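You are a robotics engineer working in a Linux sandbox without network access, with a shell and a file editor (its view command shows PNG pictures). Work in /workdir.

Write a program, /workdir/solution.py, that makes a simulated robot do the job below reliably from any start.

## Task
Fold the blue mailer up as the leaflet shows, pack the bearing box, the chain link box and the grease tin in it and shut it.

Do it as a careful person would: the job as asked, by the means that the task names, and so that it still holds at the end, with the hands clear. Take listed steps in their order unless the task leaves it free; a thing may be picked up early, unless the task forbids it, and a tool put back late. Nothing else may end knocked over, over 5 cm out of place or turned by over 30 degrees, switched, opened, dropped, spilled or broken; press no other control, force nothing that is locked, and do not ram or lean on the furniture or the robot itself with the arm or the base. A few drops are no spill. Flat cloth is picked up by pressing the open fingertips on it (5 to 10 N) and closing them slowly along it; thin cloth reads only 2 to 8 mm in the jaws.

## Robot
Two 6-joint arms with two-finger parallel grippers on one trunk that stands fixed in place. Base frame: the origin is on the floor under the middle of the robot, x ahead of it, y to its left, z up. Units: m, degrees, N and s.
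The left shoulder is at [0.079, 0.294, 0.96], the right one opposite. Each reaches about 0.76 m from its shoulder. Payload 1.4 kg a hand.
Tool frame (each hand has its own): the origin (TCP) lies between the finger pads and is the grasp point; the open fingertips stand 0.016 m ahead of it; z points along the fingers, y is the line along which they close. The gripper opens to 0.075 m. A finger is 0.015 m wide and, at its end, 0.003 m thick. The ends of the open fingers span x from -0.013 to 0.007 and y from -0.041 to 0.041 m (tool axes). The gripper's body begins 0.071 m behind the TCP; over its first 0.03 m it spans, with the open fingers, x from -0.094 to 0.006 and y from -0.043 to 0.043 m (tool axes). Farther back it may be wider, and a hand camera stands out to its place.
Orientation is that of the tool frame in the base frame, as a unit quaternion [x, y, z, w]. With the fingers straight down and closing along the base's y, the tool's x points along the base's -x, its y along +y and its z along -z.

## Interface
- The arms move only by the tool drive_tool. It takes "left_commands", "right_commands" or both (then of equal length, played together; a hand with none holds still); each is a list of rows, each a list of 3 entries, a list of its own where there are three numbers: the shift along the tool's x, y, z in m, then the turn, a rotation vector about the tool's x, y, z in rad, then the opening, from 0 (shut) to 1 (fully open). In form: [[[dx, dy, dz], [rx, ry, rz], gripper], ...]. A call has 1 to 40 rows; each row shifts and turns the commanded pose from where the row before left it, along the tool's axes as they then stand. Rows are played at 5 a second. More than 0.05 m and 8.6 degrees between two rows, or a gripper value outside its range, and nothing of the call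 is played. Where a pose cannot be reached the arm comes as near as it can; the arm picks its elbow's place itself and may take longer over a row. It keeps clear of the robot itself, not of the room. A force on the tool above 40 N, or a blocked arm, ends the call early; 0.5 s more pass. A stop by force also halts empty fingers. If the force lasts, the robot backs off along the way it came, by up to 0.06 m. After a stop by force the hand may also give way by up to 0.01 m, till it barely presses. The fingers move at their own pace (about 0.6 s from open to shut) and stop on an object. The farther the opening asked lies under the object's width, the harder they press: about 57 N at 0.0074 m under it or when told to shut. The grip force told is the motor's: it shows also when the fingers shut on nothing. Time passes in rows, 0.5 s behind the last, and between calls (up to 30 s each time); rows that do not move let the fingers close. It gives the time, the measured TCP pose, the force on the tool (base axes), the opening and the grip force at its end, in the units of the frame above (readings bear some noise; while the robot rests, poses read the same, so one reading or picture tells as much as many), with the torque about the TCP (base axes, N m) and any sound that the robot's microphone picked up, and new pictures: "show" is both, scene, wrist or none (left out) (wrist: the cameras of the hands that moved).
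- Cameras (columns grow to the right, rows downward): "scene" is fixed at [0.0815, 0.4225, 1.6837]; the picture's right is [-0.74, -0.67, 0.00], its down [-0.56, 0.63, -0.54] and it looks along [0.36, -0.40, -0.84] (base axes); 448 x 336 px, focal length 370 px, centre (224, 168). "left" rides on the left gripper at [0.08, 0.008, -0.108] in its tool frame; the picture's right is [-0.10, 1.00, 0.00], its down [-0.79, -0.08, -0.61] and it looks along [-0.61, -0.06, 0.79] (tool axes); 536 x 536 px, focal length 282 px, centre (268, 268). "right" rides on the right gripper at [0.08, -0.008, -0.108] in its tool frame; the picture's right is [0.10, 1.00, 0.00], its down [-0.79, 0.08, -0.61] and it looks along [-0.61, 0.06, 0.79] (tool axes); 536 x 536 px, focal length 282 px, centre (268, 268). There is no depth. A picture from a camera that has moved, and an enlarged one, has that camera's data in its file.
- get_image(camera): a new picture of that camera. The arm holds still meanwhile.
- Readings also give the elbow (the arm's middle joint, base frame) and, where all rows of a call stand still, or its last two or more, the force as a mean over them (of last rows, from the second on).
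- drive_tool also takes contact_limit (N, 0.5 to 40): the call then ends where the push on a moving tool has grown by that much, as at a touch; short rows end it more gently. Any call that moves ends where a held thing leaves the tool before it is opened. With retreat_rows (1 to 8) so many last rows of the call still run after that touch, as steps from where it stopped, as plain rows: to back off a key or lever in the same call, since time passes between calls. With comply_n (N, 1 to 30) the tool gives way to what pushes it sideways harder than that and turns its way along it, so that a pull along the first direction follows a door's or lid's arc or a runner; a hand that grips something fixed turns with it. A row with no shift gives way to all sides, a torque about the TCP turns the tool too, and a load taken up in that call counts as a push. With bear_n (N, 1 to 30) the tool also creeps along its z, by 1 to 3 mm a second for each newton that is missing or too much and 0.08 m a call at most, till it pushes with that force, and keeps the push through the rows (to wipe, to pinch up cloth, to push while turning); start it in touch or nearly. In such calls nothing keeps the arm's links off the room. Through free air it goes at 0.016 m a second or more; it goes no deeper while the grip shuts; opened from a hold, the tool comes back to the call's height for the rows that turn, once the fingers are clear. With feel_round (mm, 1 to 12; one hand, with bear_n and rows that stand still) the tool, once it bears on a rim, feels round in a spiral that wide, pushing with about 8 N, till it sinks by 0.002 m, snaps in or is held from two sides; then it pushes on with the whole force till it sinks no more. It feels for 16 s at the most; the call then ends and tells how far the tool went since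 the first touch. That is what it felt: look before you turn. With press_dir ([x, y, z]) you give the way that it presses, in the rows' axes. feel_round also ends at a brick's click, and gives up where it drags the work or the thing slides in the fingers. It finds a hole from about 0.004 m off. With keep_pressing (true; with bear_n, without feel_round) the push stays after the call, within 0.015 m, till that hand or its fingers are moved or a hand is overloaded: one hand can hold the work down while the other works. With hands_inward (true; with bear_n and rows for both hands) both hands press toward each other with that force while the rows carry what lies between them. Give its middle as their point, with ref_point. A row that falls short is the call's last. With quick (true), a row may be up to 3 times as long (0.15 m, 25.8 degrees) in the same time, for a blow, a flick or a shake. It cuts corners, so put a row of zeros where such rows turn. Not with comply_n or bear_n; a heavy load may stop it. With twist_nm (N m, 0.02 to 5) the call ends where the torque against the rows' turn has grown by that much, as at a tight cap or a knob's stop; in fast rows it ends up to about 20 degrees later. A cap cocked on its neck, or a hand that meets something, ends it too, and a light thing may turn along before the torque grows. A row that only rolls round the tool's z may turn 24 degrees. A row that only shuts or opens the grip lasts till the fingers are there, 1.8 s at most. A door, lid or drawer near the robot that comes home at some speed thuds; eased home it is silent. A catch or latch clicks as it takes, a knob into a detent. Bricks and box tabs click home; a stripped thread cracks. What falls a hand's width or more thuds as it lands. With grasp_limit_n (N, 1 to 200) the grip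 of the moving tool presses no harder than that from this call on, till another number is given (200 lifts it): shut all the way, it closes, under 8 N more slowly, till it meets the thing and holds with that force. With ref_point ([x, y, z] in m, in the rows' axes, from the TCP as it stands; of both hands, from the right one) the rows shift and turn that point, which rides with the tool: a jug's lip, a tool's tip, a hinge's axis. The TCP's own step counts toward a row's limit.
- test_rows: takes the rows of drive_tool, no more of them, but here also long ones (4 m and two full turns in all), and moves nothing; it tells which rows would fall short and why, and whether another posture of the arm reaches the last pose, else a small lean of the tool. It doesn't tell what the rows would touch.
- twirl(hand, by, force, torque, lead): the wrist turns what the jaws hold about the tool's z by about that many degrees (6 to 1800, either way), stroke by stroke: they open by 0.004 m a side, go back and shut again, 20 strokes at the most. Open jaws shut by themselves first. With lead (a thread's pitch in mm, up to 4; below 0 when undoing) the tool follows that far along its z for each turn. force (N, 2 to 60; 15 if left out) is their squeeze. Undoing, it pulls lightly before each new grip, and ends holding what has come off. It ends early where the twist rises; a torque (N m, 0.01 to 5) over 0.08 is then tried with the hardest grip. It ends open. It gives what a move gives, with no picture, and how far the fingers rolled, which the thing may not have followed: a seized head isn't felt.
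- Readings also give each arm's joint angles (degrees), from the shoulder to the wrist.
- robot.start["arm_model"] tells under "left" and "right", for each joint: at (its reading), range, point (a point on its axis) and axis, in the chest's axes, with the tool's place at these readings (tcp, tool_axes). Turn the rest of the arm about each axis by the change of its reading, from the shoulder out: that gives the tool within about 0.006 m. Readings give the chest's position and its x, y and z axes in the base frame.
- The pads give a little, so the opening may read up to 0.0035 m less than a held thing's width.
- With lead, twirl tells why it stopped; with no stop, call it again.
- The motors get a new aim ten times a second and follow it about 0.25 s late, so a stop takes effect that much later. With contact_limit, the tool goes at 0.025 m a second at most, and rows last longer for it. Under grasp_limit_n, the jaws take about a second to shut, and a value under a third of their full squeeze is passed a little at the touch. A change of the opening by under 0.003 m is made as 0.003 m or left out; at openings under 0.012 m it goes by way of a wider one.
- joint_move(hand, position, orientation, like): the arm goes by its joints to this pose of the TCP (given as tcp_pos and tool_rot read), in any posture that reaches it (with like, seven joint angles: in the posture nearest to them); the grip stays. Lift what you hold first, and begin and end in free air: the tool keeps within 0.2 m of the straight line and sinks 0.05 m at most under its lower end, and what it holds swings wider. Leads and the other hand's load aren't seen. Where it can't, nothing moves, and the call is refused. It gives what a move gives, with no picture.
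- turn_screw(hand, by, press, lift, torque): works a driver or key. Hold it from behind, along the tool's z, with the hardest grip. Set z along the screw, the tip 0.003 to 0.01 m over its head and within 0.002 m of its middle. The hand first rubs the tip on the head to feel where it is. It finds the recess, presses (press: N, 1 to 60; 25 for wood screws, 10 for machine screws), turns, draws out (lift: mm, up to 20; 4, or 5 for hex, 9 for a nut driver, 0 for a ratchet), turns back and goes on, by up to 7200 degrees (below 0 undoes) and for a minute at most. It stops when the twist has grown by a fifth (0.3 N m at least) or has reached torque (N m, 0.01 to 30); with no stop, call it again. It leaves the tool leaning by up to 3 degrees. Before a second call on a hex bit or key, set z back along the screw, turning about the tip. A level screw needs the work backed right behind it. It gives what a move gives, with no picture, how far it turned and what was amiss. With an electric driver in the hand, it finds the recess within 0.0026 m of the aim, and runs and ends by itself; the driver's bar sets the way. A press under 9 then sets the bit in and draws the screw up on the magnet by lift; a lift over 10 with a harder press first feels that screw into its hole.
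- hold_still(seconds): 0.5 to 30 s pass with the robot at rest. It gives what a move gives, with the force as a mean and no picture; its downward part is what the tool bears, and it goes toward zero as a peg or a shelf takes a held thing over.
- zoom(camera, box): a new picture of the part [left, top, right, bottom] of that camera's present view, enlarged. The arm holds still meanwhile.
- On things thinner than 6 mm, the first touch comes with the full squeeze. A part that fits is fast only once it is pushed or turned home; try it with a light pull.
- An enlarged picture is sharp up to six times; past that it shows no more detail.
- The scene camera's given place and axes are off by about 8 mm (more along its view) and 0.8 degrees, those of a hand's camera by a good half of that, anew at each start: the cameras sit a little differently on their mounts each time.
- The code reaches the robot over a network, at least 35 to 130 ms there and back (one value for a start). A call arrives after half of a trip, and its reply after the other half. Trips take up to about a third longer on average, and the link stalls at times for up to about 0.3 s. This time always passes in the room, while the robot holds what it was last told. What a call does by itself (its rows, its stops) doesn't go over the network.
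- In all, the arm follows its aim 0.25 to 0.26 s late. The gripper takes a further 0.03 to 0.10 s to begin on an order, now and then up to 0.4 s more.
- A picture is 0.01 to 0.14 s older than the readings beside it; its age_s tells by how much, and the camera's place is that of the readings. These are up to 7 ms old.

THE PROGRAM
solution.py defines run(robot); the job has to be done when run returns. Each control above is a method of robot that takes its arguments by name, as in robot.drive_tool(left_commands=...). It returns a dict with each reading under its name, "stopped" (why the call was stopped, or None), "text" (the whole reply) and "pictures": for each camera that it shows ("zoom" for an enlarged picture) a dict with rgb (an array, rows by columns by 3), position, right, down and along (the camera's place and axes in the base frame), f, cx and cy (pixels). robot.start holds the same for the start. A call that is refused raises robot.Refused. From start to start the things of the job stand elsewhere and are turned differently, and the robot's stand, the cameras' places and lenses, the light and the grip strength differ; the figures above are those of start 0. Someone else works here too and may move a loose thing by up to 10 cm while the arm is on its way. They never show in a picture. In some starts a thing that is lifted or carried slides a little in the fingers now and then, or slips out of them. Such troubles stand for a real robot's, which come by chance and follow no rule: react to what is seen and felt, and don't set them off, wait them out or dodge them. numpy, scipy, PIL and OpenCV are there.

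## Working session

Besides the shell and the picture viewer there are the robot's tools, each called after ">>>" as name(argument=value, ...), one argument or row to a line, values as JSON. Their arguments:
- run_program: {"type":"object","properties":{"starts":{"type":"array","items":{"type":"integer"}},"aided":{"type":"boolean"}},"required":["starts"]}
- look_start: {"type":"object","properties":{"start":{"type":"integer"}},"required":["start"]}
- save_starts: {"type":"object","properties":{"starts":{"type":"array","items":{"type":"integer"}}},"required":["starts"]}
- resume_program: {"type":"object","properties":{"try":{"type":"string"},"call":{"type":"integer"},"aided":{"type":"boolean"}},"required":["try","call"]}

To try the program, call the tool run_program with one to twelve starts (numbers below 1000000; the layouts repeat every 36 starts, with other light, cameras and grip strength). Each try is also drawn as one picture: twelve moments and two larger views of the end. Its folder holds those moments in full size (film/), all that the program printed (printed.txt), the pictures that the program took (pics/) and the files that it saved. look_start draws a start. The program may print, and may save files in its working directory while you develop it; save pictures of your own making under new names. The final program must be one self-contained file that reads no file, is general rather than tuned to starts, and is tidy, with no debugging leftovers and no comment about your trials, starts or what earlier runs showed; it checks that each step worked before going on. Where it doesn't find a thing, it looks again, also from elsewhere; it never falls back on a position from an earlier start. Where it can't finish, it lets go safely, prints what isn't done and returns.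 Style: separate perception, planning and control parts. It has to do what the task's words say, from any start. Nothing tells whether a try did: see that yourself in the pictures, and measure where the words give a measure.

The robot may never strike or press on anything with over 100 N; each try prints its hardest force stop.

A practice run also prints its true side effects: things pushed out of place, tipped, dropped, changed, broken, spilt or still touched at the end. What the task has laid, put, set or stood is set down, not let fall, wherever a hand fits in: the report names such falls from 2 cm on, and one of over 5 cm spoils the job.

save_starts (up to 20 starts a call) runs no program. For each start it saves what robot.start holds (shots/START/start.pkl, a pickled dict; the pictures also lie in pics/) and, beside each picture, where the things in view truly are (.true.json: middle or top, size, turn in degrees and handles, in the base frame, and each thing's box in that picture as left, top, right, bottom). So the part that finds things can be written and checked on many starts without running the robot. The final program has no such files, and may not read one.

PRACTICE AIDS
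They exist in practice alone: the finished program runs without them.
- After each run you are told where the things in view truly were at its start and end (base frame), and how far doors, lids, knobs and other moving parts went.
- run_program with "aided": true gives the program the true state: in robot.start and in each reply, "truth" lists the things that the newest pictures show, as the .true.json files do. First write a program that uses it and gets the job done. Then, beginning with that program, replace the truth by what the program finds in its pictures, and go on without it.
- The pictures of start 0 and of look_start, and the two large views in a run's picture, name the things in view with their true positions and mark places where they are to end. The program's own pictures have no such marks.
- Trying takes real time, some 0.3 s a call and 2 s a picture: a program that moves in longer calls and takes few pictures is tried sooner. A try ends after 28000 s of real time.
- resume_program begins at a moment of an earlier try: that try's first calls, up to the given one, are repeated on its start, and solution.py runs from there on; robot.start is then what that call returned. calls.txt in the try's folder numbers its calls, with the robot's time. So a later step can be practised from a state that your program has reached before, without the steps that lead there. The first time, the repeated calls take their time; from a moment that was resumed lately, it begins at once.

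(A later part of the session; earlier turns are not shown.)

```bash
cd /workdir; cat dev/g_job.py dev/x_dev.py dev/e33.py dev/e27.py
```

```text
# =============================================================================
# The job
# =============================================================================

class Job:
    def __init__(self, robot):
        self.body = Body(robot)
        self.arms = self.body.arms
        self.mailer, self.locked = None, {}
        self.chance = np.random.default_rng(0)

    # ---- moving about ----

    def space(self, hand):
        return Space(self.mailer.cloud(), self.arms[other(hand)].spheres())

    def go(self, hand, posture, gap=None, rest=1):
        """Takes an arm through free space to a posture."""
        arm = self.arms[hand]
        route = find_route(arm.model, arm.aim, posture, max(arm.gap, gap or 0.0), self.space(hand))
        self.body.follow({hand: arm.joint_track(route, gap)}, rest=rest)
        if rest > 2:
            arm.learn_lag()

    def let_go(self, hand):
        """Takes the pressure off a hand that holds the mailer, and lifts it."""
        arm = self.arms[hand]
        if arm.hold:
            pose = arm.goal()
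            opening = [Step(pose, gap=0.032)] * 5 * (arm.hold == "clasp")
            arm.hold = None
            self.body.move(hand, [Step(pose, force=arm.force / 2), Step(pose), *opening, Step(pose.shifted(0.045 * EZ))], rest=4)

    def park(self, hand):
        self.let_go(hand)
        self.go(hand, PARKED)

    def plan(self, hand, designs, others=np.zeros((0, 4))):
        stroke = choose_stroke(self.arms[hand].model, self.mailer, designs, spaces(self.mailer, others))
        if stroke is None:
            raise JobFailed(f"the {hand} hand has no room to work")
        logplan(hand, stroke)
        return stroke

    def hold_down(self, hand, spots, force, work):
        """Holds the mailer on the bench, out of the way of the other hand's stroke: by the side
        wall once that is finished, and until then by pressing on one of these spots."""
        arm, side = self.arms[hand], side_of(hand)
        clasp = self.mailer.is_rolled(side)
        states = {tuple(step.bends.items()) for step in work.steps() if step.bends}
        card = np.vstack([self.mailer.bent(dict(bends)).cloud(side_panels(side) * clasp) for bends in states | {()}])
        space = Space(card, work.swept())
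        push = max((step.force for step in work.steps()), key=lambda force: np.linalg.norm(force[:2]))
        if arm.hold and (clasp or not push[:2].any()) and space.clearance(arm.spheres(), touching=True) > 0.002:
            self.body.move(hand, [Step(arm.goal(), force=-force * EZ)])
            return
        designs = clasp_designs(side, force, push=push) if clasp else press_designs(hand, spots, force, 0.06, push=push)
        stroke = choose_stroke(arm.model, self.mailer, designs, lambda *_: space)
        if stroke is None:
            raise JobFailed(f"the {hand} hand has no room to hold the mailer down")
        log('hold', hand, stroke.design.args[1:3], '%.1f' % stroke.merit)
        self.let_go(hand)
        if sphere_distances(stroke.swept(), self.arms[other(hand)].spheres()).min() < 0.03:
            self.park(other(hand))
        self.play(hand, self.prepare(hand, stroke, []), "approach", "press")
        arm.hold = "clasp" if clasp else "press"

    def prepare(self, hand, stroke, watch):
        """Goes to the stroke's beginning, looks again, and fits the stroke to the mailer as it then stands."""
        self.let_go(hand)
        self.go(hand, stroke.postures[0], stroke.steps()[0].gap, rest=4)
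        self.observe({name: 3 for name in watch}, [hand], insist=False)
        return stroke.design(self.mailer)

    def play(self, hand, stroke, *parts, **options):
        """Does these parts of a stroke, or all of them."""
        for name in parts or stroke.parts:
            steps = stroke.parts[name]
            self.body.move(hand, steps, rest={"leave": 4, "approach": 2}.get(name, 1), grasp_limit_n=stroke.grips.get(name, 25), **options)
            if name == "approach":
                self.body.settle(hand)
            self.mailer = self.mailer.bent(next((step.bends for step in steps[::-1] if step.bends), {}))
            if name not in ('approach', 'release', 'leave'): log('   ', name, err(self.body, hand), 'gap %.1f' % (self.body.gap(hand)*1e3))
            if getattr(self,'snaps',0): snap(self,hand,'s%03d%s'%(self.body.robot.n,name)); save('k%d'%self.body.robot.n,self)

    def perform(self, hand, stroke, watch):
        self.play(hand, self.prepare(hand, stroke, watch))
        self.observe(watch, mover=hand)

    # ---- the flat blank ----

    def calibrate(self):
        blank = locate_flat_blank([View(p) for p in self.body.reply["pictures"].values()], BENCH + CARD)
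        self.mailer = Mailer(blank)
        calibration = Calibration({hand: arm.model for hand, arm in self.arms.items()}, BENCH + CARD)
        calibration.new_stay(blank)
        for hand in HANDS:
            arm, views = self.arms[hand], []
            self.park(other(hand))
            for posture in survey_postures(arm.model, hand, self.mailer.pose, 8, self.chance):
                self.go(hand, posture, FULL_GAP, rest=4)
                views.append(self.body.look(hand))
                fit = fit_flat_blank(views[-1], calibration.blank().inverse() @ views[-1].pose)
                if fit is None:
                    log('nofit')
                    continue
                calibration.add(hand, arm.q.copy(), arm.way.copy(), *fit)
                calibration.solve()
                self.mailer = Mailer(calibration.blank())
            tips = find_fingertips(views, arm.model.mount)
            if tips is not None:
                calibration.tips[hand] = views[0], tips
            log(hand, tips is not None, np.round(calibration.solve(), 1))
        self.mailer = Mailer(calibration.blank())

    def observe(self, spread=None, hands=HANDS, mover=None, insist=True):
        """Fits the mailer to new pictures; while it is in doubt, the mover looks from elsewhere."""
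        spread = {name: 2.5 for name, angle in self.mailer.angles.items() if abs(angle) > 5} | (spread or {})
        spread = {name: width for name, width in spread.items() if name not in self.locked}
        views = {hand: self.body.look(hand) for hand in hands}
        for attempt in range(3):
            seen = track_mailer(list(views.values()), self.mailer, spread)
            if seen.unsure(spread) and mover:
                wide = {name: 40 for name in seen.unsure(spread) if spread.get(name, 0) > 6}
                seen = max(seen, track_mailer(list(views.values()), self.mailer, spread | wide), key=lambda s: s.merit)
            unsure = seen.unsure(spread)
            if attempt == 0:
                unsure += [name for name in spread if name not in unsure
                           and abs(seen.mailer.angles[name] - self.mailer.angles[name]) > 5 + spread[name]]
            report(self, list(views.values()), seen, spread)
            if not unsure or mover is None or attempt == 2:
                break
            posture = viewing_posture(self.arms[mover].model, mover, views[mover], self.mailer,
                                      [name for name in unsure if name != "floor"], self.space(mover), self.chance)
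            if posture is not None:
                self.go(mover, posture, rest=4)
                views[attempt] = self.body.look(mover)
        if insist or "floor" not in unsure:
            self.mailer = seen.mailer

    def drag(self, goal):
        """Both hands press on the mailer and slide it to the goal."""
        strokes, taken = {}, np.zeros((0, 4))
        for hand in HANDS[::-1]:
            strokes[hand] = self.plan(hand, press_designs(hand, drag_spots(hand, self.mailer), 8, goal=goal), taken)
            taken = strokes[hand].spheres[0]
        for hand in HANDS:
            self.let_go(hand)
        for hand, stroke in strokes.items():
            self.go(hand, stroke.postures[0], 0.0, rest=4)
        self.observe()
        for part in ("approach", "press"):
            self.body.move_both({hand: stroke.design(self.mailer).parts[part] for hand, stroke in strokes.items()})
        for _ in range(4):
            distance, angle = self.mailer.pose.gap(goal)
            if distance < 0.004 and angle < 1.5:
                break
            self.body.move_both({hand: drag_steps(self.arms[hand].goal(), stroke.design.args[1], 8, self.mailer.pose, goal)
                                 for hand, stroke in strokes.items()}, rest=3)
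            self.mailer = self.mailer.placed(goal)
            self.observe()
        for hand in HANDS:
            self.arms[hand].hold = "press"
            self.let_go(hand)

    def slide(self, goal):
        """The right hand takes its side wall and slides the mailer to the goal."""
        arm = self.arms["right"]
        self.park("left")
        if arm.hold != "clasp":
            stroke = self.plan("right", clasp_designs(-1, 2, goal=goal))
            self.play("right", self.prepare("right", stroke, []), "approach", "press")
            arm.hold = "clasp"
        self.body.move("right", slide_steps(arm.goal(), self.mailer.pose, goal), rest=4)
        self.mailer = self.mailer.placed(goal)
        self.observe()

    def place(self, goal):
        for _ in range(4):
            distance, angle = self.mailer.pose.gap(goal)
            if distance < 0.01 and angle < 3:
                return
            move = self.slide if self.mailer.is_rolled(-1) else self.drag
            move(self.mailer.pose.toward(goal, min(1.0, 35 / max(angle, 1))))
        raise JobFailed("the mailer would not slide into place")

    # ---- the front and the back wall ----

    def lift_ear(self, wall):
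        ear, outward = sided("ear_" + wall, 1), 1 if wall == "back" else -1
        stroke = self.plan("left", ear_lifts(wall))
        self.hold_down("right", [(x, -185) for x in (16 * outward, 0, 16)], 14, stroke)
        self.perform("left", stroke, {ear: 15})

    def first_feasible(self, hand, groups, enough=4.0):
        """The best stroke of the first group of designs that has one with enough margin, or None."""
        space_at = spaces(self.mailer)
        for designs in groups:
            stroke = choose_stroke(self.arms[hand].model, self.mailer, designs, space_at)
            if stroke is not None and stroke.merit > enough:
                logplan(hand, stroke)
                return stroke
        raise JobFailed(f"the {hand} hand has no room to work")

    def steered(self, hand, design):
        return steered_designs(self.arms[hand].model, self.mailer, design, spaces(self.mailer))

    def raise_wall(self, wall):
        ear = sided("ear_" + wall, 1)
        self.place(WALL_PLACES[wall])
        for _ in range(8):
            now, ear_now = self.mailer.angles[wall], self.mailer.angles[ear]
            if now > 76:
                return
            if now < 12 and ear_now < 25:
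                self.lift_ear(wall)
                continue
            if wall == "front" and now > 35 and ear_now < 22:
                groups = [[partial(tip_over_stroke, wall, along, 0.0626, 168, tilt, flip)
                           for tilt in (8, 16) for flip in (1, -1)] for along in (-0.03, 0.02)]
            else:
                groups = [designs for top, designs in carry_plans(wall) if rest_angle(top) > now - 5]
            stroke = self.first_feasible("left", groups)
            self.hold_down("right", [(0, -190), (16, -190)], 14, stroke)
            self.perform("left", stroke, {wall: 8, ear: 15, sided("ear_" + wall, -1): 6})
            save('w%d' % self.body.robot.n, self)
        raise JobFailed(f"the {wall} wall would not stand up")

    def fold_ear(self, wall, side):
        ear, hand = sided("ear_" + wall, side), HANDS[side < 0]
        for _ in range(3):
            self.place(EAR_PLACES[wall, side])
            down = -np.sign(self.mailer.crease(ear)[1][2])
            stroke = self.first_feasible(hand, (
                self.steered(hand, partial(push_stroke, ear, down * lower, 0.044, 140, 0.03))
                for lower in (0.012, 0.0, -0.005)))
            self.hold_down(other(hand), [(x, -190 * side) for x in (0, 16, 32)], 14, stroke)
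            self.perform(hand, stroke, {wall: 4, ear: 15})
            if self.mailer.angles[ear] > 58:
                return
        raise JobFailed(f"the {ear} would not fold in")

    # ---- the side walls ----

    def hold_floor(self, hand, work):
        self.hold_down(hand, [(x, y * side_of(hand)) for y in (25, 40, 55) for x in (0, -8)], 14, work)

    def raise_side(self, side):
        hand, (outer, inner) = HANDS[side < 0], curled(side, 0, 0)
        for _ in range(5):
            if self.mailer.angles[outer] > 25:
                return
            designs = side_designs(raise_side_stroke, side) if self.mailer.angles[inner] > 10 else side_lifts(side)
            stroke = self.first_feasible(hand, [designs])
            self.hold_floor(other(hand), stroke)
            self.perform(hand, stroke, {outer: 10, inner: 10, sided("ear_back", side): 8})
            save('s%d' % self.body.robot.n, self)
        raise JobFailed(f"the {outer} wall would not rise")

    def brace(self, hand):
        """This hand draws the front and the back wall upright by the ears on its side."""
        arm, side = self.arms[hand], side_of(hand)
        watch = {name: 5 for name in ("front", "back", sided("ear_front", side), sided("ear_back", side))}
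        self.let_go(hand)
        self.observe(watch)
        stroke = self.prepare(hand, self.plan(hand, brace_designs(side), self.arms[other(hand)].spheres()), watch)
        self.play(hand, stroke)
        for _ in range(3):
            self.observe(watch)
            lean = [UPRIGHT - self.mailer.angles[wall] for wall in ("front", "back")]
            if max(lean) < 3:
                return
            pose = arm.goal().shifted(0.0005 * (lean[0] - lean[1]) * self.mailer.pose.R[:, 0])
            self.body.move(hand, [Step(pose, gap=arm.gap - 0.001 * max(sum(lean), 3.5), force=arm.force)] * 4, rest=3)
        raise JobFailed("the walls would not stand upright")

    def roll_side(self, side):
        hand, helper = HANDS[side < 0], HANDS[side > 0]
        stroke = self.first_feasible(hand, [side_designs(roll_stroke, side)])
        self.hold_floor(helper, stroke)
        stroke = self.prepare(hand, stroke, curled(side, 0, 0))
        self.play(hand, stroke, "approach", "sweep")
        self.mailer = self.mailer.bent({sided(ear, side): 95 for ear in ("ear_front", "ear_back")})
        if not self.locked:
            self.brace(helper)
        self.play(hand, stroke, "work")
        if (self.arms[hand].pose().p - self.arms[hand].goal().p)[2] > 0.012:
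            raise JobFailed("the inner wall would not go down")
        self.play(hand, stroke, "pinch", "ease", "iron", "relax", "leave")
        if not self.locked:
            self.arms[helper].hold = "press"
            self.let_go(helper)

    def close_side(self, side):
        """Rolls the inner wall down till both its tabs have clicked into the floor."""
        hand, (outer, inner) = HANDS[side < 0], curled(side, 0, 0)
        home = self.body.clicks + 2
        for _ in range(4):
            if self.mailer.angles[outer] < 78:
                self.roll_side(side)
            else:
                self.play(hand, self.prepare(hand, self.first_feasible(hand, [seat_designs(side)]), []))
            if self.body.clicks >= home:
                return self.lock_side(side)
            self.observe({outer: 15, inner: 15, "front": 4, "back": 4}, mover=hand)
        raise JobFailed(f"the tabs of the {inner} wall would not click home")

    def lock_side(self, side):
        self.locked |= curled(side, 90, 180) | {sided(ear, side): 90 for ear in ("ear_front", "ear_back")}
        self.mailer = self.mailer.bent(self.locked)
        self.observe({sided(ear, -side): 6 for ear in ("ear_front", "ear_back")})
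import pickle, time, os, sys, types, traceback
np.set_printoptions(precision=4, suppress=True, linewidth=200)
def log(*a):
    open('log.txt','a').write(' '.join(str(x) for x in a)+'\n')
class Counted:
    def __init__(s,robot,n=0): s._r=robot; s.n=n; s.start=robot.start; s.Refused=robot.Refused; s.T={}; s.t=0; s._up(robot.start); s.A=true_angles(s); s.M=None
    def _up(s,r):
        s.t=r.get('time_s',s.t)
        if r.get('truth'): s.T=s.T|{t['name'].replace('blue mailer ',''):t for t in r['truth']}
    def __getattr__(s,k):
        if k.startswith('_'): raise AttributeError(k)
        f=getattr(s._r,k)
        def g(**kw):
            s.n+=1; r=f(**kw)
            if k=='drive_tool' and r.get('truth'): s.T={}
            s._up(r)
            if k=='drive_tool':
                A=true_angles(s); ch=[f"{short(n)}={v:.0f}" for n,v in sorted(A.items()) if abs(v-s.A.get(n,v))>2.5]
                s.A|={n:v for n,v in A.items() if abs(v-s.A.get(n,999))>2.5}
                m=s.T.get('blue mailer')
                if m and (s.M is None or np.abs((np.r_[m['centre'],m['yaw']/400,m['tilt']/400]-s.M)).max()>.0035):
                    s.M=np.r_[m['centre'],m['yaw']/400,m['tilt']/400]; ch.append(f"M={m['centre']} {m['yaw']+90} t{m['tilt']}")
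                if ch: log(f'      #{s.n}',*ch)
            snd=[l for l in r.get('text','').split('\n') if 'sound' in l.lower() or 'click' in l.lower()]
            if snd: log('   SOUND',s.n,r.get('heard'))
            return r
        return g
TN={'front wall':'front','back wall':'back','lid':'lid','tuck flap':'tuck'}
for _s in ('left','right'):
    for _a,_b in (('front ear','ear_front'),('back ear','ear_back'),('outer wall','outer'),('wall top','top'),('inner wall','inner'),('lid wing','wing')): TN[_s+' '+_a]=_b+'_'+_s
def short(n): return n.replace('_left','L').replace('_right','R').replace('ear_front','ef').replace('ear_back','eb')
def true_angles(robot): return {TN.get(k,k):t['now'] for k,t in robot.T.items() if 'now' in t}
def angles(robot):
    m=robot.T.get('blue mailer',{})
    return f"#{robot.n} M={m.get('centre',[0]*3)[:2]} {m.get('yaw',-90)+90:.0f} "+' '.join(f"{short(k)}={v:.0f}" for k,v in sorted(true_angles(robot).items()) if abs(v)>0.6)
def logplan(hand,s):
    f=lambda a:('z%s x%s'%(np.round(a[:,2],1),np.round(a[:,0],1)) if a.ndim==2 else str(np.round(a,3))) if isinstance(a,np.ndarray) else str(round(a,3) if isinstance(a,float) else '' if isinstance(a,list) else a)
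    log('plan',hand,s.design.func.__name__,' '.join(map(f,s.design.args)).replace('  ',' ').replace('. ',' '),'m%.0f'%s.merit)
def err(body,h):
    a=body.arms[h]; return f"err {np.round((a.pose().p-a.goal().p)*1e3).astype(int)} F {np.round(body.reply[h+'_force']).astype(int)}"
def report(job,views,seen,spread):
    r=job.body.robot; M=seen.mailer; T=true_angles(r)
    log(f"  see#{r.n}",np.round(M.pose.p[:2],3),'%.1f'%heading(M.pose.R[:,0]),'s%.2f/%d'%(seen.share(),len(seen.shown)),*[f"{short(n)}={M.angles[n]:.0f}"+(f"({T[n]:.0f})" if abs(T.get(n,M.angles[n])-M.angles[n])>2 else '') for n in spread if spread[n]>3 or abs(T.get(n,M.angles[n])-M.angles[n])>2],seen.unsure(spread) or '')
    _reg(); pickle.dump(([(dict(rgb=v.rgb,f=v.f,cx=v.centre[0],cy=v.centre[1]),v.pose.p,v.pose.R,v.blockers,v.slack) for v in views],M.pose.p,M.pose.R,M.angles,r.T),open(f'see{r.n:03d}.pkl','wb'))
def _reg():
    m=types.ModuleType('<run_path>'); m.__dict__.update(globals()); sys.modules['<run_path>']=m
def save(name,job):
    _reg(); body=job.body; r,rep=body.robot,body.reply; body.robot=None; body.reply=None
    pickle.dump((job,r.n),open(name+'.pkl','wb')); body.robot,body.reply=r,rep; log('CHECKPOINT',name,r.n,'t',r.t)
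def load(path,robot):
    _reg(); job,n=pickle.load(open('/workdir/runs/'+path+'.pkl','rb')); job.body.robot=Counted(robot,n); job.body.reply=robot.start
    for a in job.arms.values(): a.__dict__.setdefault('hold','press' if a.force.any() else None)
    job.mailer=job.mailer.bent({}); job.snaps=0; job.body.__dict__.setdefault('clicks',0); job.__dict__.setdefault('locked',{})
    job.__dict__.setdefault('chance',np.random.default_rng(0))
    return job
def guarded(f):
    def run(robot):
        try: f(robot)
        except Exception as e: log("EXC",repr(e)[:600],[(f.name,f.lineno) for f in traceback.extract_tb(e.__traceback__)][2:])
    return run
def snap(job,hand,name,size=150):
    v=job.body.look(hand); a=job.arms[hand]
    u=v.project((a.pose()@TIP)[None])[0] if not isinstance(v.project((a.pose()@TIP)[None]),tuple) else v.project((a.pose()@TIP)[None])[0][0]
    x,y=int(u[0]),int(u[1]); im=np.pad(v.rgb,((size,size),(size,size),(0,0)))[y:y+2*size,x:x+2*size]
    cv2.imwrite(name+'.png',cv2.resize(im[...,::-1].astype('u1'),(400,400),interpolation=cv2.INTER_CUBIC))
    log('snap',name,angles(job.body.robot),'tip',np.round(job.mailer.pose.inverse()@(a.pose()@TIP)*1e3,1),err(job.body,hand))
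def resync(job,hands=HANDS):
    r=job.body.robot
    for h in hands:
        P=job.body.reply
        rep=job.body._read(r.joint_move(hand=h,position=list(np.add(P[h+'_tcp_pos'],[0,0,.004])),orientation=P[h+'_tool_rot'],like=P[h+'_joint angles']))
        a=job.arms[h]; a.start_afresh(); a.gap=min(FULL_GAP,rep[h+'_finger_gap']); a.trim*=0
        a.command=a.chain.inverse(pose_reading(P,h).shifted([0,0,.004]),a.q)[0]
        log('resync',h,np.round(np.degrees(a.command-a.q),1))
def rawup(job,h,d,g):
    R=pose_reading(job.body.reply,h).R; n=int(d/.005)
    job.body._read(job.body.robot.drive_tool(**{h+'_commands':[[(R.T@EZ*d/n).tolist(),[0,0,0],g]]*n+[[[0,0,0],[0,0,0],g]]*3}))
def state(job,name,*names):
    T=true_angles(job.body.robot); log(name,*[f"{short(n)}={T.get(n,-99):.1f}" for n in names])
@guarded
def run(robot):
    job=load('064_start0/r379',robot)
    job.lock_side(-1)
    save('t1',job)
    job.close_side(1)
    save('t2',job)
    job.place(bench_place(.375,.125,0))
    job.let_go('right')
    job.park('left')
    save('t3',job)
@guarded
def run(robot):
    job=Job(Counted(robot))
    job.calibrate()
    save('a',job)
    for wall in ('back','front'):
        job.raise_wall(wall)
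    save('b',job)
    for wall,side in EAR_PLACES:
        job.fold_ear(wall,side)
    save('c',job)
    job.place(SIDE_PLACES[-1])
    save('d3',job)
    job.raise_side(-1)
    job.snaps=1
    job.brace_walls(1)
    save('d4',job)
    job.roll_side(-1)
    save('d5',job)
```

```bash
cd /workdir; cat dev/e_strokes.py
```

```text
# =============================================================================
# Planning: what the hands do
# =============================================================================

TIP = np.array([0, 0, 0.016])
SHOULDERS = {"left": np.array([0.06, 0.3, 0.96]), "right": np.array([0.06, -0.3, 0.96])}
PARKED = np.radians([-35, 0, 95, 80, 90, 0])
BENCH_FRONT = 0.34


def bench_place(x, y, yaw):
    return Pose([x, y, BENCH + CARD], turn(EZ, yaw))


# Where the mailer has to stand for the arms to reach each of its parts.
WALL_PLACES = {"back": bench_place(0.375, 0.23, 14), "front": bench_place(0.42, 0.232, -5)}
EAR_PLACES = dict.fromkeys([("back", 1), ("front", 1), ("front", -1)], bench_place(0.365, 0.235, 4)) | {
    ("back", -1): bench_place(0.41, 0.222, -26)}
SIDE_PLACE = bench_place(0.372, 0.232, -3)


def at(R, point, tool_point=TIP):
    """The tool pose that has this point of the tool at that place."""
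    return Pose(np.asarray(point) - R @ tool_point, R)


def leaning(hand, point, lean, swing=0.0, roll=0.0):
    """Fingers down, rolled, then leant away from the shoulder or, by swing, to a side of that."""
    return turn(EZ, heading(point - SHOULDERS[hand]) + swing) @ turn(EY, -lean) @ turn(EZ, roll) @ DOWN


def any_attitude(hand, point, chance):
    ahead, aside, roll = chance.uniform([-15, -35, -100], [55, 35, 100])
    swing = heading([ahead, aside])
    return leaning(hand, point, np.hypot(ahead, aside), swing, roll - swing)


def leading_corner(R, way=-EZ):
    """The point of the shut fingertips that, going this way, meets a face first."""
    return TIP + np.clip(8 * way @ R, -1, 1) * [0.0055, 0.0028, 0]


def survey_postures(model, hand, blank, count, chance):
    """Postures that look at the flat blank and together tell most about the arm's errors."""
    postures = []
    for _ in range(3000):
        point = blank.p + chance.uniform([-0.15, -0.2, 0.07], [0.12, 0.15, 0.18])
        R = any_attitude(hand, point, chance)
        camera, sight = Pose(point, R) @ model.mount.p, R @ unit([-0.33, 0, 0.9])
        if sight[2] > -0.65 or camera[2] < 0.86 or camera[0] < 0.24 or point[0] < 0.28 or point[1] < -0.03:
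            continue
        if np.linalg.norm(camera + sight * (blank.p[2] - camera[2]) / sight[2] - blank @ [0.03, 0, 0]) > 0.11:
            continue
        q, miss = model.solve(Pose(point, R), model.chain.home, margin=np.radians(8))
        if miss < 1e-4 and room_clearance(arm_spheres(model, q, FULL_GAP)).min() > 0.025:
            postures.append(q)
            if len(postures) == 50:
                break
    weights = np.diag([2000] * 3 + [300] * 3)
    lessons = [weights @ model.camera_jacobian(q, np.zeros(6)) * ArmModel.SPREAD for q in postures]
    known, chosen = np.eye(30), []
    for _ in range(min(count, len(postures))):
        k = int(np.argmax([np.linalg.slogdet(known + lesson.T @ lesson)[1] for lesson in lessons]))
        known += lessons[k].T @ lessons[k]
        lessons.pop(k)
        chosen.append(postures.pop(k))
    return sorted(chosen, key=lambda q: q[5])


def viewing_posture(model, hand, view, mailer, names, space, chance):
    """A posture from which this hand's camera tells most about the mailer's place and these creases."""
    target = np.mean([mailer.panels[name] @ PANELS[name].outline.mean(0) for name in [*names, "floor"]], 0)
    options = []
    for _ in range(300):
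        R = any_attitude(hand, target, chance)
        camera = target - R @ unit([-0.6, 0, 0.8]) * chance.uniform(0.2, 0.33)
        q = find_posture(model, at(R, camera, model.mount.p))
        if q is None or joint_margin(model, q) < 5:
            continue
        spheres = arm_spheres(model, q, 0.0)
        if space.clearance(spheres) < 0.02:
            continue
        there = view.taken_from(model.camera(q), np.vstack([spheres, space.other]))
        edges = EdgeSet(there, there.pose, mailer)
        rates = pixel_rates(mailer, names, edges.owners, edges.points, edges.slope) * np.r_[0.1, 0.1, [1] * (len(names) + 1)]
        options.append((np.trace(np.linalg.inv(rates.T @ rates + 10 * np.eye(len(names) + 3))), len(options), q))
        if len(options) == 14:
            break
    return min(options)[2] if options else None


def bracing(push, lift):
    return np.r_[-0.8 * push[:2], lift]


def drag_steps(pose, spot, force, start, goal):
    path = np.array([start.toward(goal, k) @ spot for k in np.linspace(0, 1, 7)])
    return [Step(pose.shifted(b - path[0]), force=force * (0.6 * (b - a) / (np.linalg.norm(b - a) + 2e-4) - EZ))
            for a, b in zip(path, path[1:])]


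def drag_spots(hand, mailer):
    """Flat parts of the mailer, in mm, on which this hand may press to slide it."""
    side = 1 if hand == "left" else -1
    if mailer.angles["back"] < 20:
        spots = [(20, 125), (0, 125), (40, 125), (0, 70)]
    else:
        spots = [(0, 185), (20, 185), (38, 185), (30, 150)]
    return [(x, side * y) for x, y in spots]


def press_stroke(hand, spot, attitude, force, mailer, gap=0.0, push=None, goal=None):
    """The fingertips press on a flat part of the mailer, to bear a push or to drag it to a goal."""
    point = mailer.pose @ spot
    R = leaning(hand, point, *attitude)
    down = at(R, point, leading_corner(R))
    parts = {"approach": [Step(down.shifted(0.05 * EZ), gap=gap), Step(down.shifted(0.008 * EZ))],
             "press": [Step(down, speed=0.02), Step(down, force=-force / 2 * EZ), Step(down, force=-force * EZ)]}
    if push is not None:
        parts["brace"] = [Step(down, force=bracing(push, -force))]
    if goal is not None:
        parts["drag"] = drag_steps(down, spot, force, mailer.pose, goal)
    parts["approach"][0].fits = goal is None and point[0] > BENCH_FRONT or goal is not None and (goal @ spot)[0] > BENCH_FRONT
    return Stroke(**parts)


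def press_designs(hand, spots, force, gap=0.0, **more):
    """With a gap, both fingertips have to touch, so the hand is not rolled."""
    attitudes = [(lean, swing, 0) for lean in (0, 15, 28, 40, 50) for swing in (0, -25, 25, -50, 50, -80, 80)]
    if not gap:
        attitudes += [(lean, swing, roll) for lean, swing, _ in attitudes if lean for roll in (-45, 45, -90, 90)]
    attitudes.sort(key=lambda a: a[0] + abs(a[1]) / 4 + abs(a[1] + a[2]) / 6)
    return [partial(press_stroke, hand, np.r_[spot, 0] * MM, attitude, force, gap=gap, **more)
            for spot in spots for attitude in attitudes]


class Swing:
    """Polar coordinates about a crease, at some distance along it."""

    def __init__(self, mailer, name, along=0.0):
        hinge, self.axis = mailer.crease(name)
        self.up = mailer.panels[PANELS[name].parent].R[:, 2]
        self.out = np.cross(self.up, self.axis)
        self.centre = hinge + along * self.axis

    def radial(self, angle):
        return np.cos(np.radians(angle)) * self.out + np.sin(np.radians(angle)) * self.up

    def point(self, angle, radius, ahead=0.0):
        return self.centre + radius * self.radial(angle) + ahead * self.radial(angle + 90)


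def pusher(way, lean, tilt, flip):
    """Orientation of shut fingers that push along a level way with their flat side, and
    their foremost corner. They point ahead by tilt, and sideways, off the robot, by lean."""
    side = np.cross(EZ, way)
    side *= np.sign(side @ [1, 0.3, 0])
    z = unit(side * np.sin(np.radians(lean)) - EZ * np.cos(np.radians(lean)) + way * np.tan(np.radians(tilt)))
    x = np.cross(way, z)
    R = tool_axes(z, x * np.sign(x @ side) * flip)
    return R, np.array([leading_corner(R)[0], 0.003 * np.sign(R[:, 1] @ way), TIP[2]])


def rest_angle(overbend):
    return 0.57 * (overbend - 10)


def lift_stroke(name, along, length, path, lean, flip, mailer):
    """Takes a flap up off the bench by friction, the fingers pushing on its edge as they rise,
    and tips it over along a path of bends."""
    way = -Swing(mailer, name, along).out

    def slope(bends):
        return sum(bends.get(crease, 0) for crease in lineage(name))

    def step(shape, beyond, under, force=0.0, down=0.0, **more):
        R, corner = pusher(way, lean, np.interp(slope(shape), (20, 55), (-4, 10)), flip)
        swing = Swing(mailer.bent(shape), name, along)
        radial = swing.radial(shape[name])
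        point = swing.point(shape[name], length + beyond) - under * (radial if radial @ way > 0 else EZ)
        return Step(at(R, point, corner), force=-force * radial - down * EZ, **more)

    def rising(bends):
        angle = slope(bends)
        under, force = np.interp(angle, (50, 80), (0.0015, 0.011)), np.interp(angle, (40, 75), (6, 0))
        return step(bends, -0.004, under, force, speed=0.008 + min(angle, 90) / 1800, bends=bends)

    flat, rest = {name: 0}, {crease: rest_angle(top) for crease, top in path[-1].items()}
    back = [{crease: top + k * (rest[crease] - top) for crease, top in path[-1].items()} for k in (0.25, 0.5, 0.75, 1)]
    clear = step(rest | {name: rest[name] - 10}, 0.014, 0, bends=rest)
    return Stroke(
        handled=tuple(panel for crease in path[-1] for panel in carried_by(crease)),
        approach=[step(flat, 0.005, -0.04, gap=0.0), step(flat, 0.005, -0.006)],
        touch=[step(flat, 0.005, 0.002, speed=0.015)] + [step(flat, 0.005, 0.0025, down=4)] * 3
        + [step(flat, -0.004, 0.0025, 9, down=3, speed=0.01)] * 2 + [step(flat, -0.004, 0.0025, 7.5, down=1.5)] * 2,
        work=[step(flat, -0.004, 0.0015, 7, speed=0.002)] + [rising({name: a}) for a in range(3, 43, 3)]
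        + [rising(bends) for bends in path],
        leave=[step(bends, -0.004, 0.008, bends=bends) for bends in back] + [clear, Step(clear.pose.shifted(0.025 * EZ))])


def ear_lifts(wall):
    ear = sided("ear_" + wall, 1)
    return [partial(lift_stroke, ear, -0.005 if wall == "back" else 0.005, 0.0525,
                    [{ear: angle} for angle in range(48, 112, 7)], 0, flip) for flip in (-1, 1)]


def curled(side, outer, roll):
    """The bends of a side wall whose inner half is rolled over by this angle."""
    return {sided("outer", side): outer, sided("inner", side): roll / 2}


def side_lifts(side):
    path = [curled(side, 0, roll) for roll in range(48, 105, 7)]
    return [partial(lift_stroke, sided("inner", side), 0.0, 0.0608, path, lean, flip)
            for lean in (0, 10, 18) for flip in (1, -1)]


def side_panels(side):
    return tuple(sided(name, side) for name in ("outer", "top", "inner", "ear_front", "ear_back"))


def raise_side_stroke(side, along, lean, flip, mailer):
    """Shut fingers get behind the lifted inner wall and raise the outer wall by it."""
    outer, inner = sided("outer", side), sided("inner", side)
    wall = Swing(mailer, outer, side * along)

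    def step(angle, roll, behind=0.0, force=0.0):
        bends, direction = curled(side, angle, roll), angle + roll
        R, corner = pusher(-wall.out, lean, 22, flip)
        edge = Swing(mailer.bent(bends), inner, side * along).point(roll / 2, 0.0608, -CARD / 2)
        face = max(direction, 83)
        point = edge - 0.025 * wall.radial(face) - behind * wall.radial(face + 90)
        return Step(at(R, point, corner), force=force * wall.radial(direction + 90), bends=bends)

    now, rolled = mailer.angles[outer], 2 * mailer.angles[inner]
    roll, rest = max(rolled + 12, 56), max(rolled, 32)
    start, clear = step(now, rolled, 0.012), step(46, rest, 0.015)
    return Stroke(
        handled=side_panels(side),
        approach=[Step(start.pose.shifted(0.04 * EZ), gap=0.0), start],
        work=[step(now, r, force=1) for r in np.linspace(rolled, roll, 3)]
        + [step(angle, roll, force=1.5) for angle in np.linspace(now, 92, 10)[1:]],
        leave=[step(92 - 46 * k, roll + k * (rest - roll)) for k in np.linspace(0.2, 1, 5)]
        + [clear, Step(clear.pose.shifted(0.04 * EZ))])


def roll_stroke(side, along, lean, flip, mailer):
    """Astride the half raised side, one finger backs the outer wall while the other rolls the
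    inner one over the ears and down; then the two pinch its tabs home."""
    outer, inner = sided("outer", side), sided("inner", side)
    wall = Swing(mailer, outer, side * along)

    def astride(angle, roll, radius, tilt, gap, behind=0.0, **more):
        """The outer fingertip is behind the outer wall, at this radius."""
        R, corner = pusher(-wall.out, lean, tilt, flip)
        corner[1] = -np.sign(corner[1]) * gap / 2
        return Step(at(R, wall.point(angle, radius, -CARD / 2 - behind), corner), gap=gap,
                    bends=curled(side, angle, roll), **more)

    def sweeping(angle, roll, behind=0.0, **more):
        """The inner fingertip is on the back of the inner wall; the hand opens as the wall rises."""
        tilt, gap, reach = (np.interp(angle, (45, 75, 90), values)
                            for values in ((22, 36, 44), (0.02, 0.046, 0.046), (0.036, 0.032, 0.028)))
        R, corner = pusher(-wall.out, lean, tilt, flip)
        corner[1] = np.sign(corner[1]) * (gap / 2 + 0.002)
        bends = curled(side, angle, roll)
        point = Swing(mailer.bent(bends), inner, side * along).point(roll / 2, reach, -CARD / 2 - behind)
        return Step(at(R, point, corner), gap=gap, bends=bends, **more)

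    now, rolled = mailer.angles[outer], 2 * mailer.angles[inner]
    roll, start = max(rolled, 62), sweeping(now, rolled, 0.014)
    sweep = [sweeping(now, (rolled + roll) / 2)] + [sweeping(angle, roll, force=-1.5 * wall.out)
                                                    for angle in np.linspace(now, 90, 7)]
    rolling = [astride(90, max(roll, r), radius * MM, tilt, gap * MM, force=-2 * EZ, speed=0.02)
               for r, radius, tilt, gap in ((75, 50, 35, 44), (90, 48, 25, 41), (115, 45, 10, 37),
                                            (135, 36, 3, 36), (150, 20, 0, 37))]
    pinched, ironed = (astride(90, 180, radius, 0, 0.01) for radius in (0.02, 0.01))
    stroke = Stroke(
        handled=side_panels(side),
        approach=[Step(start.pose.shifted(0.02 * (wall.out + EZ)), gap=start.gap), start],
        sweep=sweep + rolling[:2], work=rolling[2:],
        pinch=[pinched] + [Step(pinched.pose, gap=0.0)] * 15,
        ease=[Step(pinched.pose)] * 6,
        iron=[Step(pinched.pose, force=-force * EZ) for force in (5, 10, 15)]
        + [Step(ironed.pose, force=-18 * EZ, speed=0.008)] * 2,
        relax=[Step(ironed.pose, force=-force * EZ) for force in (12, 6, 2)],
        leave=[Step(ironed.pose, gap=gap * MM) for gap in (13, 13, 13, 18, 24, 30, 30)]
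        + [Step(ironed.pose.shifted(0.075 * EZ), bends=ironed.bends)])
    stroke.grips = {"pinch": 50, "ease": 14, "iron": 14, "relax": 14}
    return stroke


def side_designs(stroke, side):
    return [partial(stroke, side, along, lean, flip)
            for along in (-0.01, -0.018) for lean in (26, 32, 20, 38) for flip in (-1, 1)]


UPRIGHT = 87.5


def brace_stroke(side, out, lean, flip, mailer):
    """The open fingertips press on the top edges of two folded ears, so far out from the walls,
    and draw them together, which holds the front and the back wall upright."""
    ears = [sided("ear_front", side), sided("ear_back", side)]
    goal = {"front": UPRIGHT + 1, "back": UPRIGHT + 1} | dict.fromkeys(ears, 90)
    height = np.interp(out, (0.0271, 0.0525), (0.1152, 0.101))

    def step(share, force=0.0, **more):
        bends = {name: mailer.angles[name] + share * (angle - mailer.angles[name]) for name, angle in goal.items()}
        front, back = (mailer.bent(bends).panels[ear] @ [x, side * (0.0899 + out), -CARD / 2]
                       for ear, x in zip(ears, (-height, height)))
        y = flip * unit(back - front)
        z = mailer.pose.R @ turn(EX, -side * lean) @ -EZ
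        R = tool_axes(z - y * (z @ y), np.cross(y, z))
        gap = np.linalg.norm(back - front) - 0.006
        overhang = side * (mailer.pose.inverse() @ ((front + back) / 2))[1] - 0.0895
        inward = force * max(overhang, 0) / 0.055 + share
        step = Step(at(R, (front + back) / 2), gap=gap, bends=bends,
                    force=mailer.pose.R @ [0, -side * inward, -force], **more)
        step.fits = gap < FULL_GAP
        return step

    start = step(0)
    return Stroke(
        handled=tuple(ears),
        approach=[Step(start.pose.shifted(0.035 * EZ), gap=start.gap), Step(start.pose.shifted(0.008 * EZ))],
        press=[step(0, speed=0.015), step(0, 4), step(0, 8), step(0, 10)],
        work=[step(share, 10 + 4 * share) for share in np.linspace(0, 1, 9)[1:]])


def brace_designs(side):
    return [partial(brace_stroke, side, out, lean, flip)
            for out in (0.034, 0.038, 0.042) for lean in (18, 24) for flip in (-1, 1)]


def carry_stroke(wall, slant, flip, path, mailer):
    """Pinches the wall's left ear and turns the wall by it, there and back to where it will rest.

    path: the ear's angle for some angles of the wall, from the lowest to the highest."""
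    ear, outward = sided("ear_" + wall, 1), 1 if wall == "back" else -1
    now, ear_now, top = mailer.angles[wall], mailer.angles[ear], path[-1][0]
    spot = np.array([outward * (HALF_DEPTH + 0.034 + slant * 0.00022), 0.128, -CARD / 2])
    grip = Pose(spot, tool_axes(turn(EZ, -outward * slant) @ -EY, flip * outward * EX))

    def held(angle, ear_angle=None, **more):
        bends = {wall: angle, ear: np.interp(angle, *zip(*path)) if ear_angle is None else ear_angle}
        return Step(mailer.bent(bends).panels[ear] @ grip, bends=bends, **more)

    def bearing(angle):
        return held(angle, force=-np.interp(angle, (100, 160), (2, 5)) * EZ)

    def off(step, distance):
        return step.pose.shifted(distance * mailer.bent(step.bends).panels[ear].R[:, 1])

    lowest = np.clip(path[0][0], now, now + 10)
    rest = np.clip(rest_angle(top), lowest, 88)
    first, start, last = held(lowest), held(now, ear_now), held(rest)
    start.pose.R = first.pose.R
    gap = 0.018 + 0.0007 * (abs(first.bends[ear] - ear_now) + lowest - now)
    angles = np.linspace(lowest, top, 2 + int(top - lowest) // 8)[1:]
    ears = [ear for _, ear in path]
    ear_rest = np.clip(max(ear_now, rest_angle(max(ears))), None, min(ears) + 30)
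    return Stroke(
        handled=(ear,),
        approach=[Step(off(start, 0.052), gap=gap), Step(off(start, 0.038))],
        grasp=[Step(start.pose), Step(first.pose, gap=0.006, bends=first.bends), Step(first.pose, gap=0.0)],
        work=[bearing(a) for a in angles],
        back=[bearing(a) for a in angles[-2::-1] if a > rest + 3] + [last],
        release=[Step(last.pose, gap=0.024)] * 3,
        leave=[Step(off(last, 0.015) @ Pose(-0.03 * EZ), bends={wall: rest, ear: ear_rest})])


def carry_plans(wall):
    """Groups of ways to turn a wall by its ear, those that take it farthest first, with how far."""
    def group(slants, flip, paths):
        return paths[0][-1][0], [partial(carry_stroke, wall, slant, flip, path) for path in paths for slant in slants]

    if wall == "front":
        return [group((41, 37, 45), 1, [((0, ear), (60, 28), (85, 0), (105, -18), (120, -25)) for ear in (35, 48)])]
    over = ((75, 25), (90, 8), (110, -12), (130, -25), (165, -33))
    return [group((39, 42, 36, 46), 1, [((low, ear), *over) for low in (46, 52) for ear in (32, 38, 26)]),
            group((36, 32, 28), -1, [((30, ear), (60, 65), (top, 60)) for top in (95, 88) for ear in (60, 70, 80)]),
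            group((0, -5, -10), -1, [((0, ear), (20, 80), (top, 80)) for top in (62, 55) for ear in (50, 60, 70)])]


def tip_over_stroke(name, along, length, top, tilt, flip, mailer):
    """Gets behind the edge of a flap that stands off the bench, and pushes it over."""
    swing, now = Swing(mailer, name, along), mailer.angles[name]
    R, corner = pusher(-swing.out, 0, tilt, flip)
    rest = rest_angle(top)

    def step(angle, beyond=0.0, force=0.0, bend=None):
        under_edge = swing.point(min(angle, 90), length) + beyond * swing.out - 0.013 * EZ
        point = under_edge if angle < 90 else swing.point(angle, length - 0.013, -CARD / 2)
        return Step(at(R, point, corner), force=force * swing.radial(angle + 90), bends={name: bend or angle})

    first, clear = step(now, 0.014), step(min(rest, 90) - 18, 0.006, bend=rest)
    return Stroke(
        approach=[Step(first.pose.shifted(0.04 * EZ), gap=0.0), first],
        work=[step(a, force=a / 60) for a in np.linspace(now, top, 2 + int(top - now) // 9)],
        leave=[step(a, bend=max(a, rest)) for a in np.linspace(top, min(rest, 90) - 10, 8)[1:]]
        + [clear, Step(clear.pose.shifted(0.035 * EZ))])


def push_stroke(name, along, radius, top, lever, first, last, mailer):
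    """Pushes a flap round with the fingertips, and lets it spring back.

    lever: no part of the fingers may touch it nearer to its crease than this;
    first and last: the tool's orientations at the two ends of the push, in the mailer's frame."""
    swing, now = Swing(mailer, name, along), mailer.angles[name]
    rest = max(now, rest_angle(top))
    extent = (PANELS[name].outline - PANELS[name].hinge) @ PANELS[name].axis - along

    def step(angle, behind=0.0, force=0.0):
        R = mailer.pose.R @ Pose(R=first).toward(Pose(R=last), np.clip((angle - now) / (top - now), 0, 1)).R
        way = swing.radial(angle + 90)
        step = Step(at(R, swing.point(angle, radius, -CARD / 2 - behind), leading_corner(R, way)),
                    force=force * way, bends={name: angle if force or behind > 0.01 else max(angle, rest)})
        centres, radii = step.pose @ HAND_SPHERES[:, :3] - swing.centre, HAND_SPHERES[:, 3]
        out, height = centres @ swing.radial(angle), centres @ swing.axis
        facing = (out > 0) & (out < radius + 0.012) & (height > extent.min() - radii / 2) & (height < extent.max() + radii / 2)
        allowed = np.where(out < lever, 0.0, 0.004) - behind / 2
        step.fits = not np.any(facing & (centres @ way + radii + CARD / 2 > allowed))
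        return step

    start, clear = step(now, 0.013), step(rest - 5, 0.008)
    return Stroke(
        handled=(name,),
        approach=[Step(start.pose @ Pose(-0.055 * EZ), gap=0.0), start],
        work=[step(a, force=0.3 + a / 150) for a in np.linspace(now, top, 2 + int(top - now) // 12)],
        leave=[step(a) for a in np.linspace(top, rest, 6)[1:]] + [clear, Step(clear.pose @ Pose(-0.06 * EZ))])


ATTITUDES = [turn(EZ, bearing) @ turn(EY, -lean) @ turn(EZ, roll) @ DOWN
             for lean, bearings in ((0, 1), (15, 6), (30, 12), (42, 16), (54, 18))
             for bearing in np.arange(bearings) * 360 / bearings for roll in range(0, 360, 30)]


def steered_designs(model, mailer, design, space_at):
    """Fills in the two orientations of a design: pairs, near to each other, that suit its two ends."""
    firsts, lasts = [], []
    for R in ATTITUDES:
        stroke = design(R, R, mailer)
        work = stroke.parts["work"]
        for suited, steps in ((firsts, [work[0], *stroke.parts["approach"]]), (lasts, work[-1:])):
            end = Stroke(stroke.handled, end=steps)
            end.rate(model, space_at, 3.0)
            if end.merit > 3.0:
                suited.append((min(end.merit, 16), R, end.postures[0]))
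    pairs = sorted(product(firsts, lasts), key=lambda pair: (
        6 * np.abs(pair[0][2] - pair[1][2]).sum() - min(pair[0][0], pair[1][0])))
    return [partial(design, first[1], last[1]) for first, last in pairs[:80]]




def seat_stroke(side, along, lean, flip, mailer):
    """The shut fingertips press on the top of the rolled side wall, which sends its tabs home."""
    wall = Swing(mailer, sided("outer", side), side * along)
    R, corner = pusher(-wall.out, lean, 0, flip)
    top = at(R, wall.point(90, 0.0645, 0.004), corner * [1, 0, 1])
    return Stroke(
        handled=side_panels(side),
        approach=[Step(top.shifted(0.03 * EZ), gap=0.0), Step(top.shifted(0.008 * EZ))],
        work=[Step(top, speed=0.02)] + [Step(top, force=-force * EZ) for force in (4, 8, 12, 16, 20, 20, 20)],
        leave=[Step(top, force=-10 * EZ), Step(top), Step(top.shifted(0.035 * EZ))])


def slide_steps(pose, start, goal):
    """The steps of a hand that holds the mailer and slides it from start to goal."""
    return [Step(start.toward(goal, k) @ start.inverse() @ pose, force=-2 * EZ) for k in np.linspace(0, 1, 6)[1:]]


def clasp_stroke(side, along, lean, flip, force, mailer, push=None, goal=None):
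    """The jaws take a finished side wall, to bear a push or to slide the mailer to a goal."""
    wall = Swing(mailer, sided("outer", side), side * along)
    R, corner = pusher(-wall.out, lean, 0, flip)
    pose = at(R, wall.point(90, 0.036, 0.0033), corner * [1, 0, 1])
    parts = {"approach": [Step(pose.shifted(0.045 * EZ), gap=0.032), Step(pose)],
             "press": [Step(pose, gap=0.0)] * 9 + [Step(pose, force=-force * k * EZ) for k in (0.5, 1)]}
    if push is not None:
        parts["brace"] = [Step(pose, force=bracing(push, -force))]
    if goal is not None:
        parts["slide"] = slide_steps(pose, mailer.pose, goal)
    stroke = Stroke(side_panels(side), **parts)
    stroke.grips = {"press": 12}
    return stroke


def clasp_designs(side, force, **more):
    return [partial(clasp_stroke, side, along, lean, flip, force, **more)
            for along in (-0.01, -0.022) for lean in (26, 34, 18, 42) for flip in (-1, 1)]


def seat_designs(side):
    return [partial(seat_stroke, side, along, lean, flip) for along in (0, -0.015) for lean in (26, 18, 34) for flip in (-1, 1)]
```

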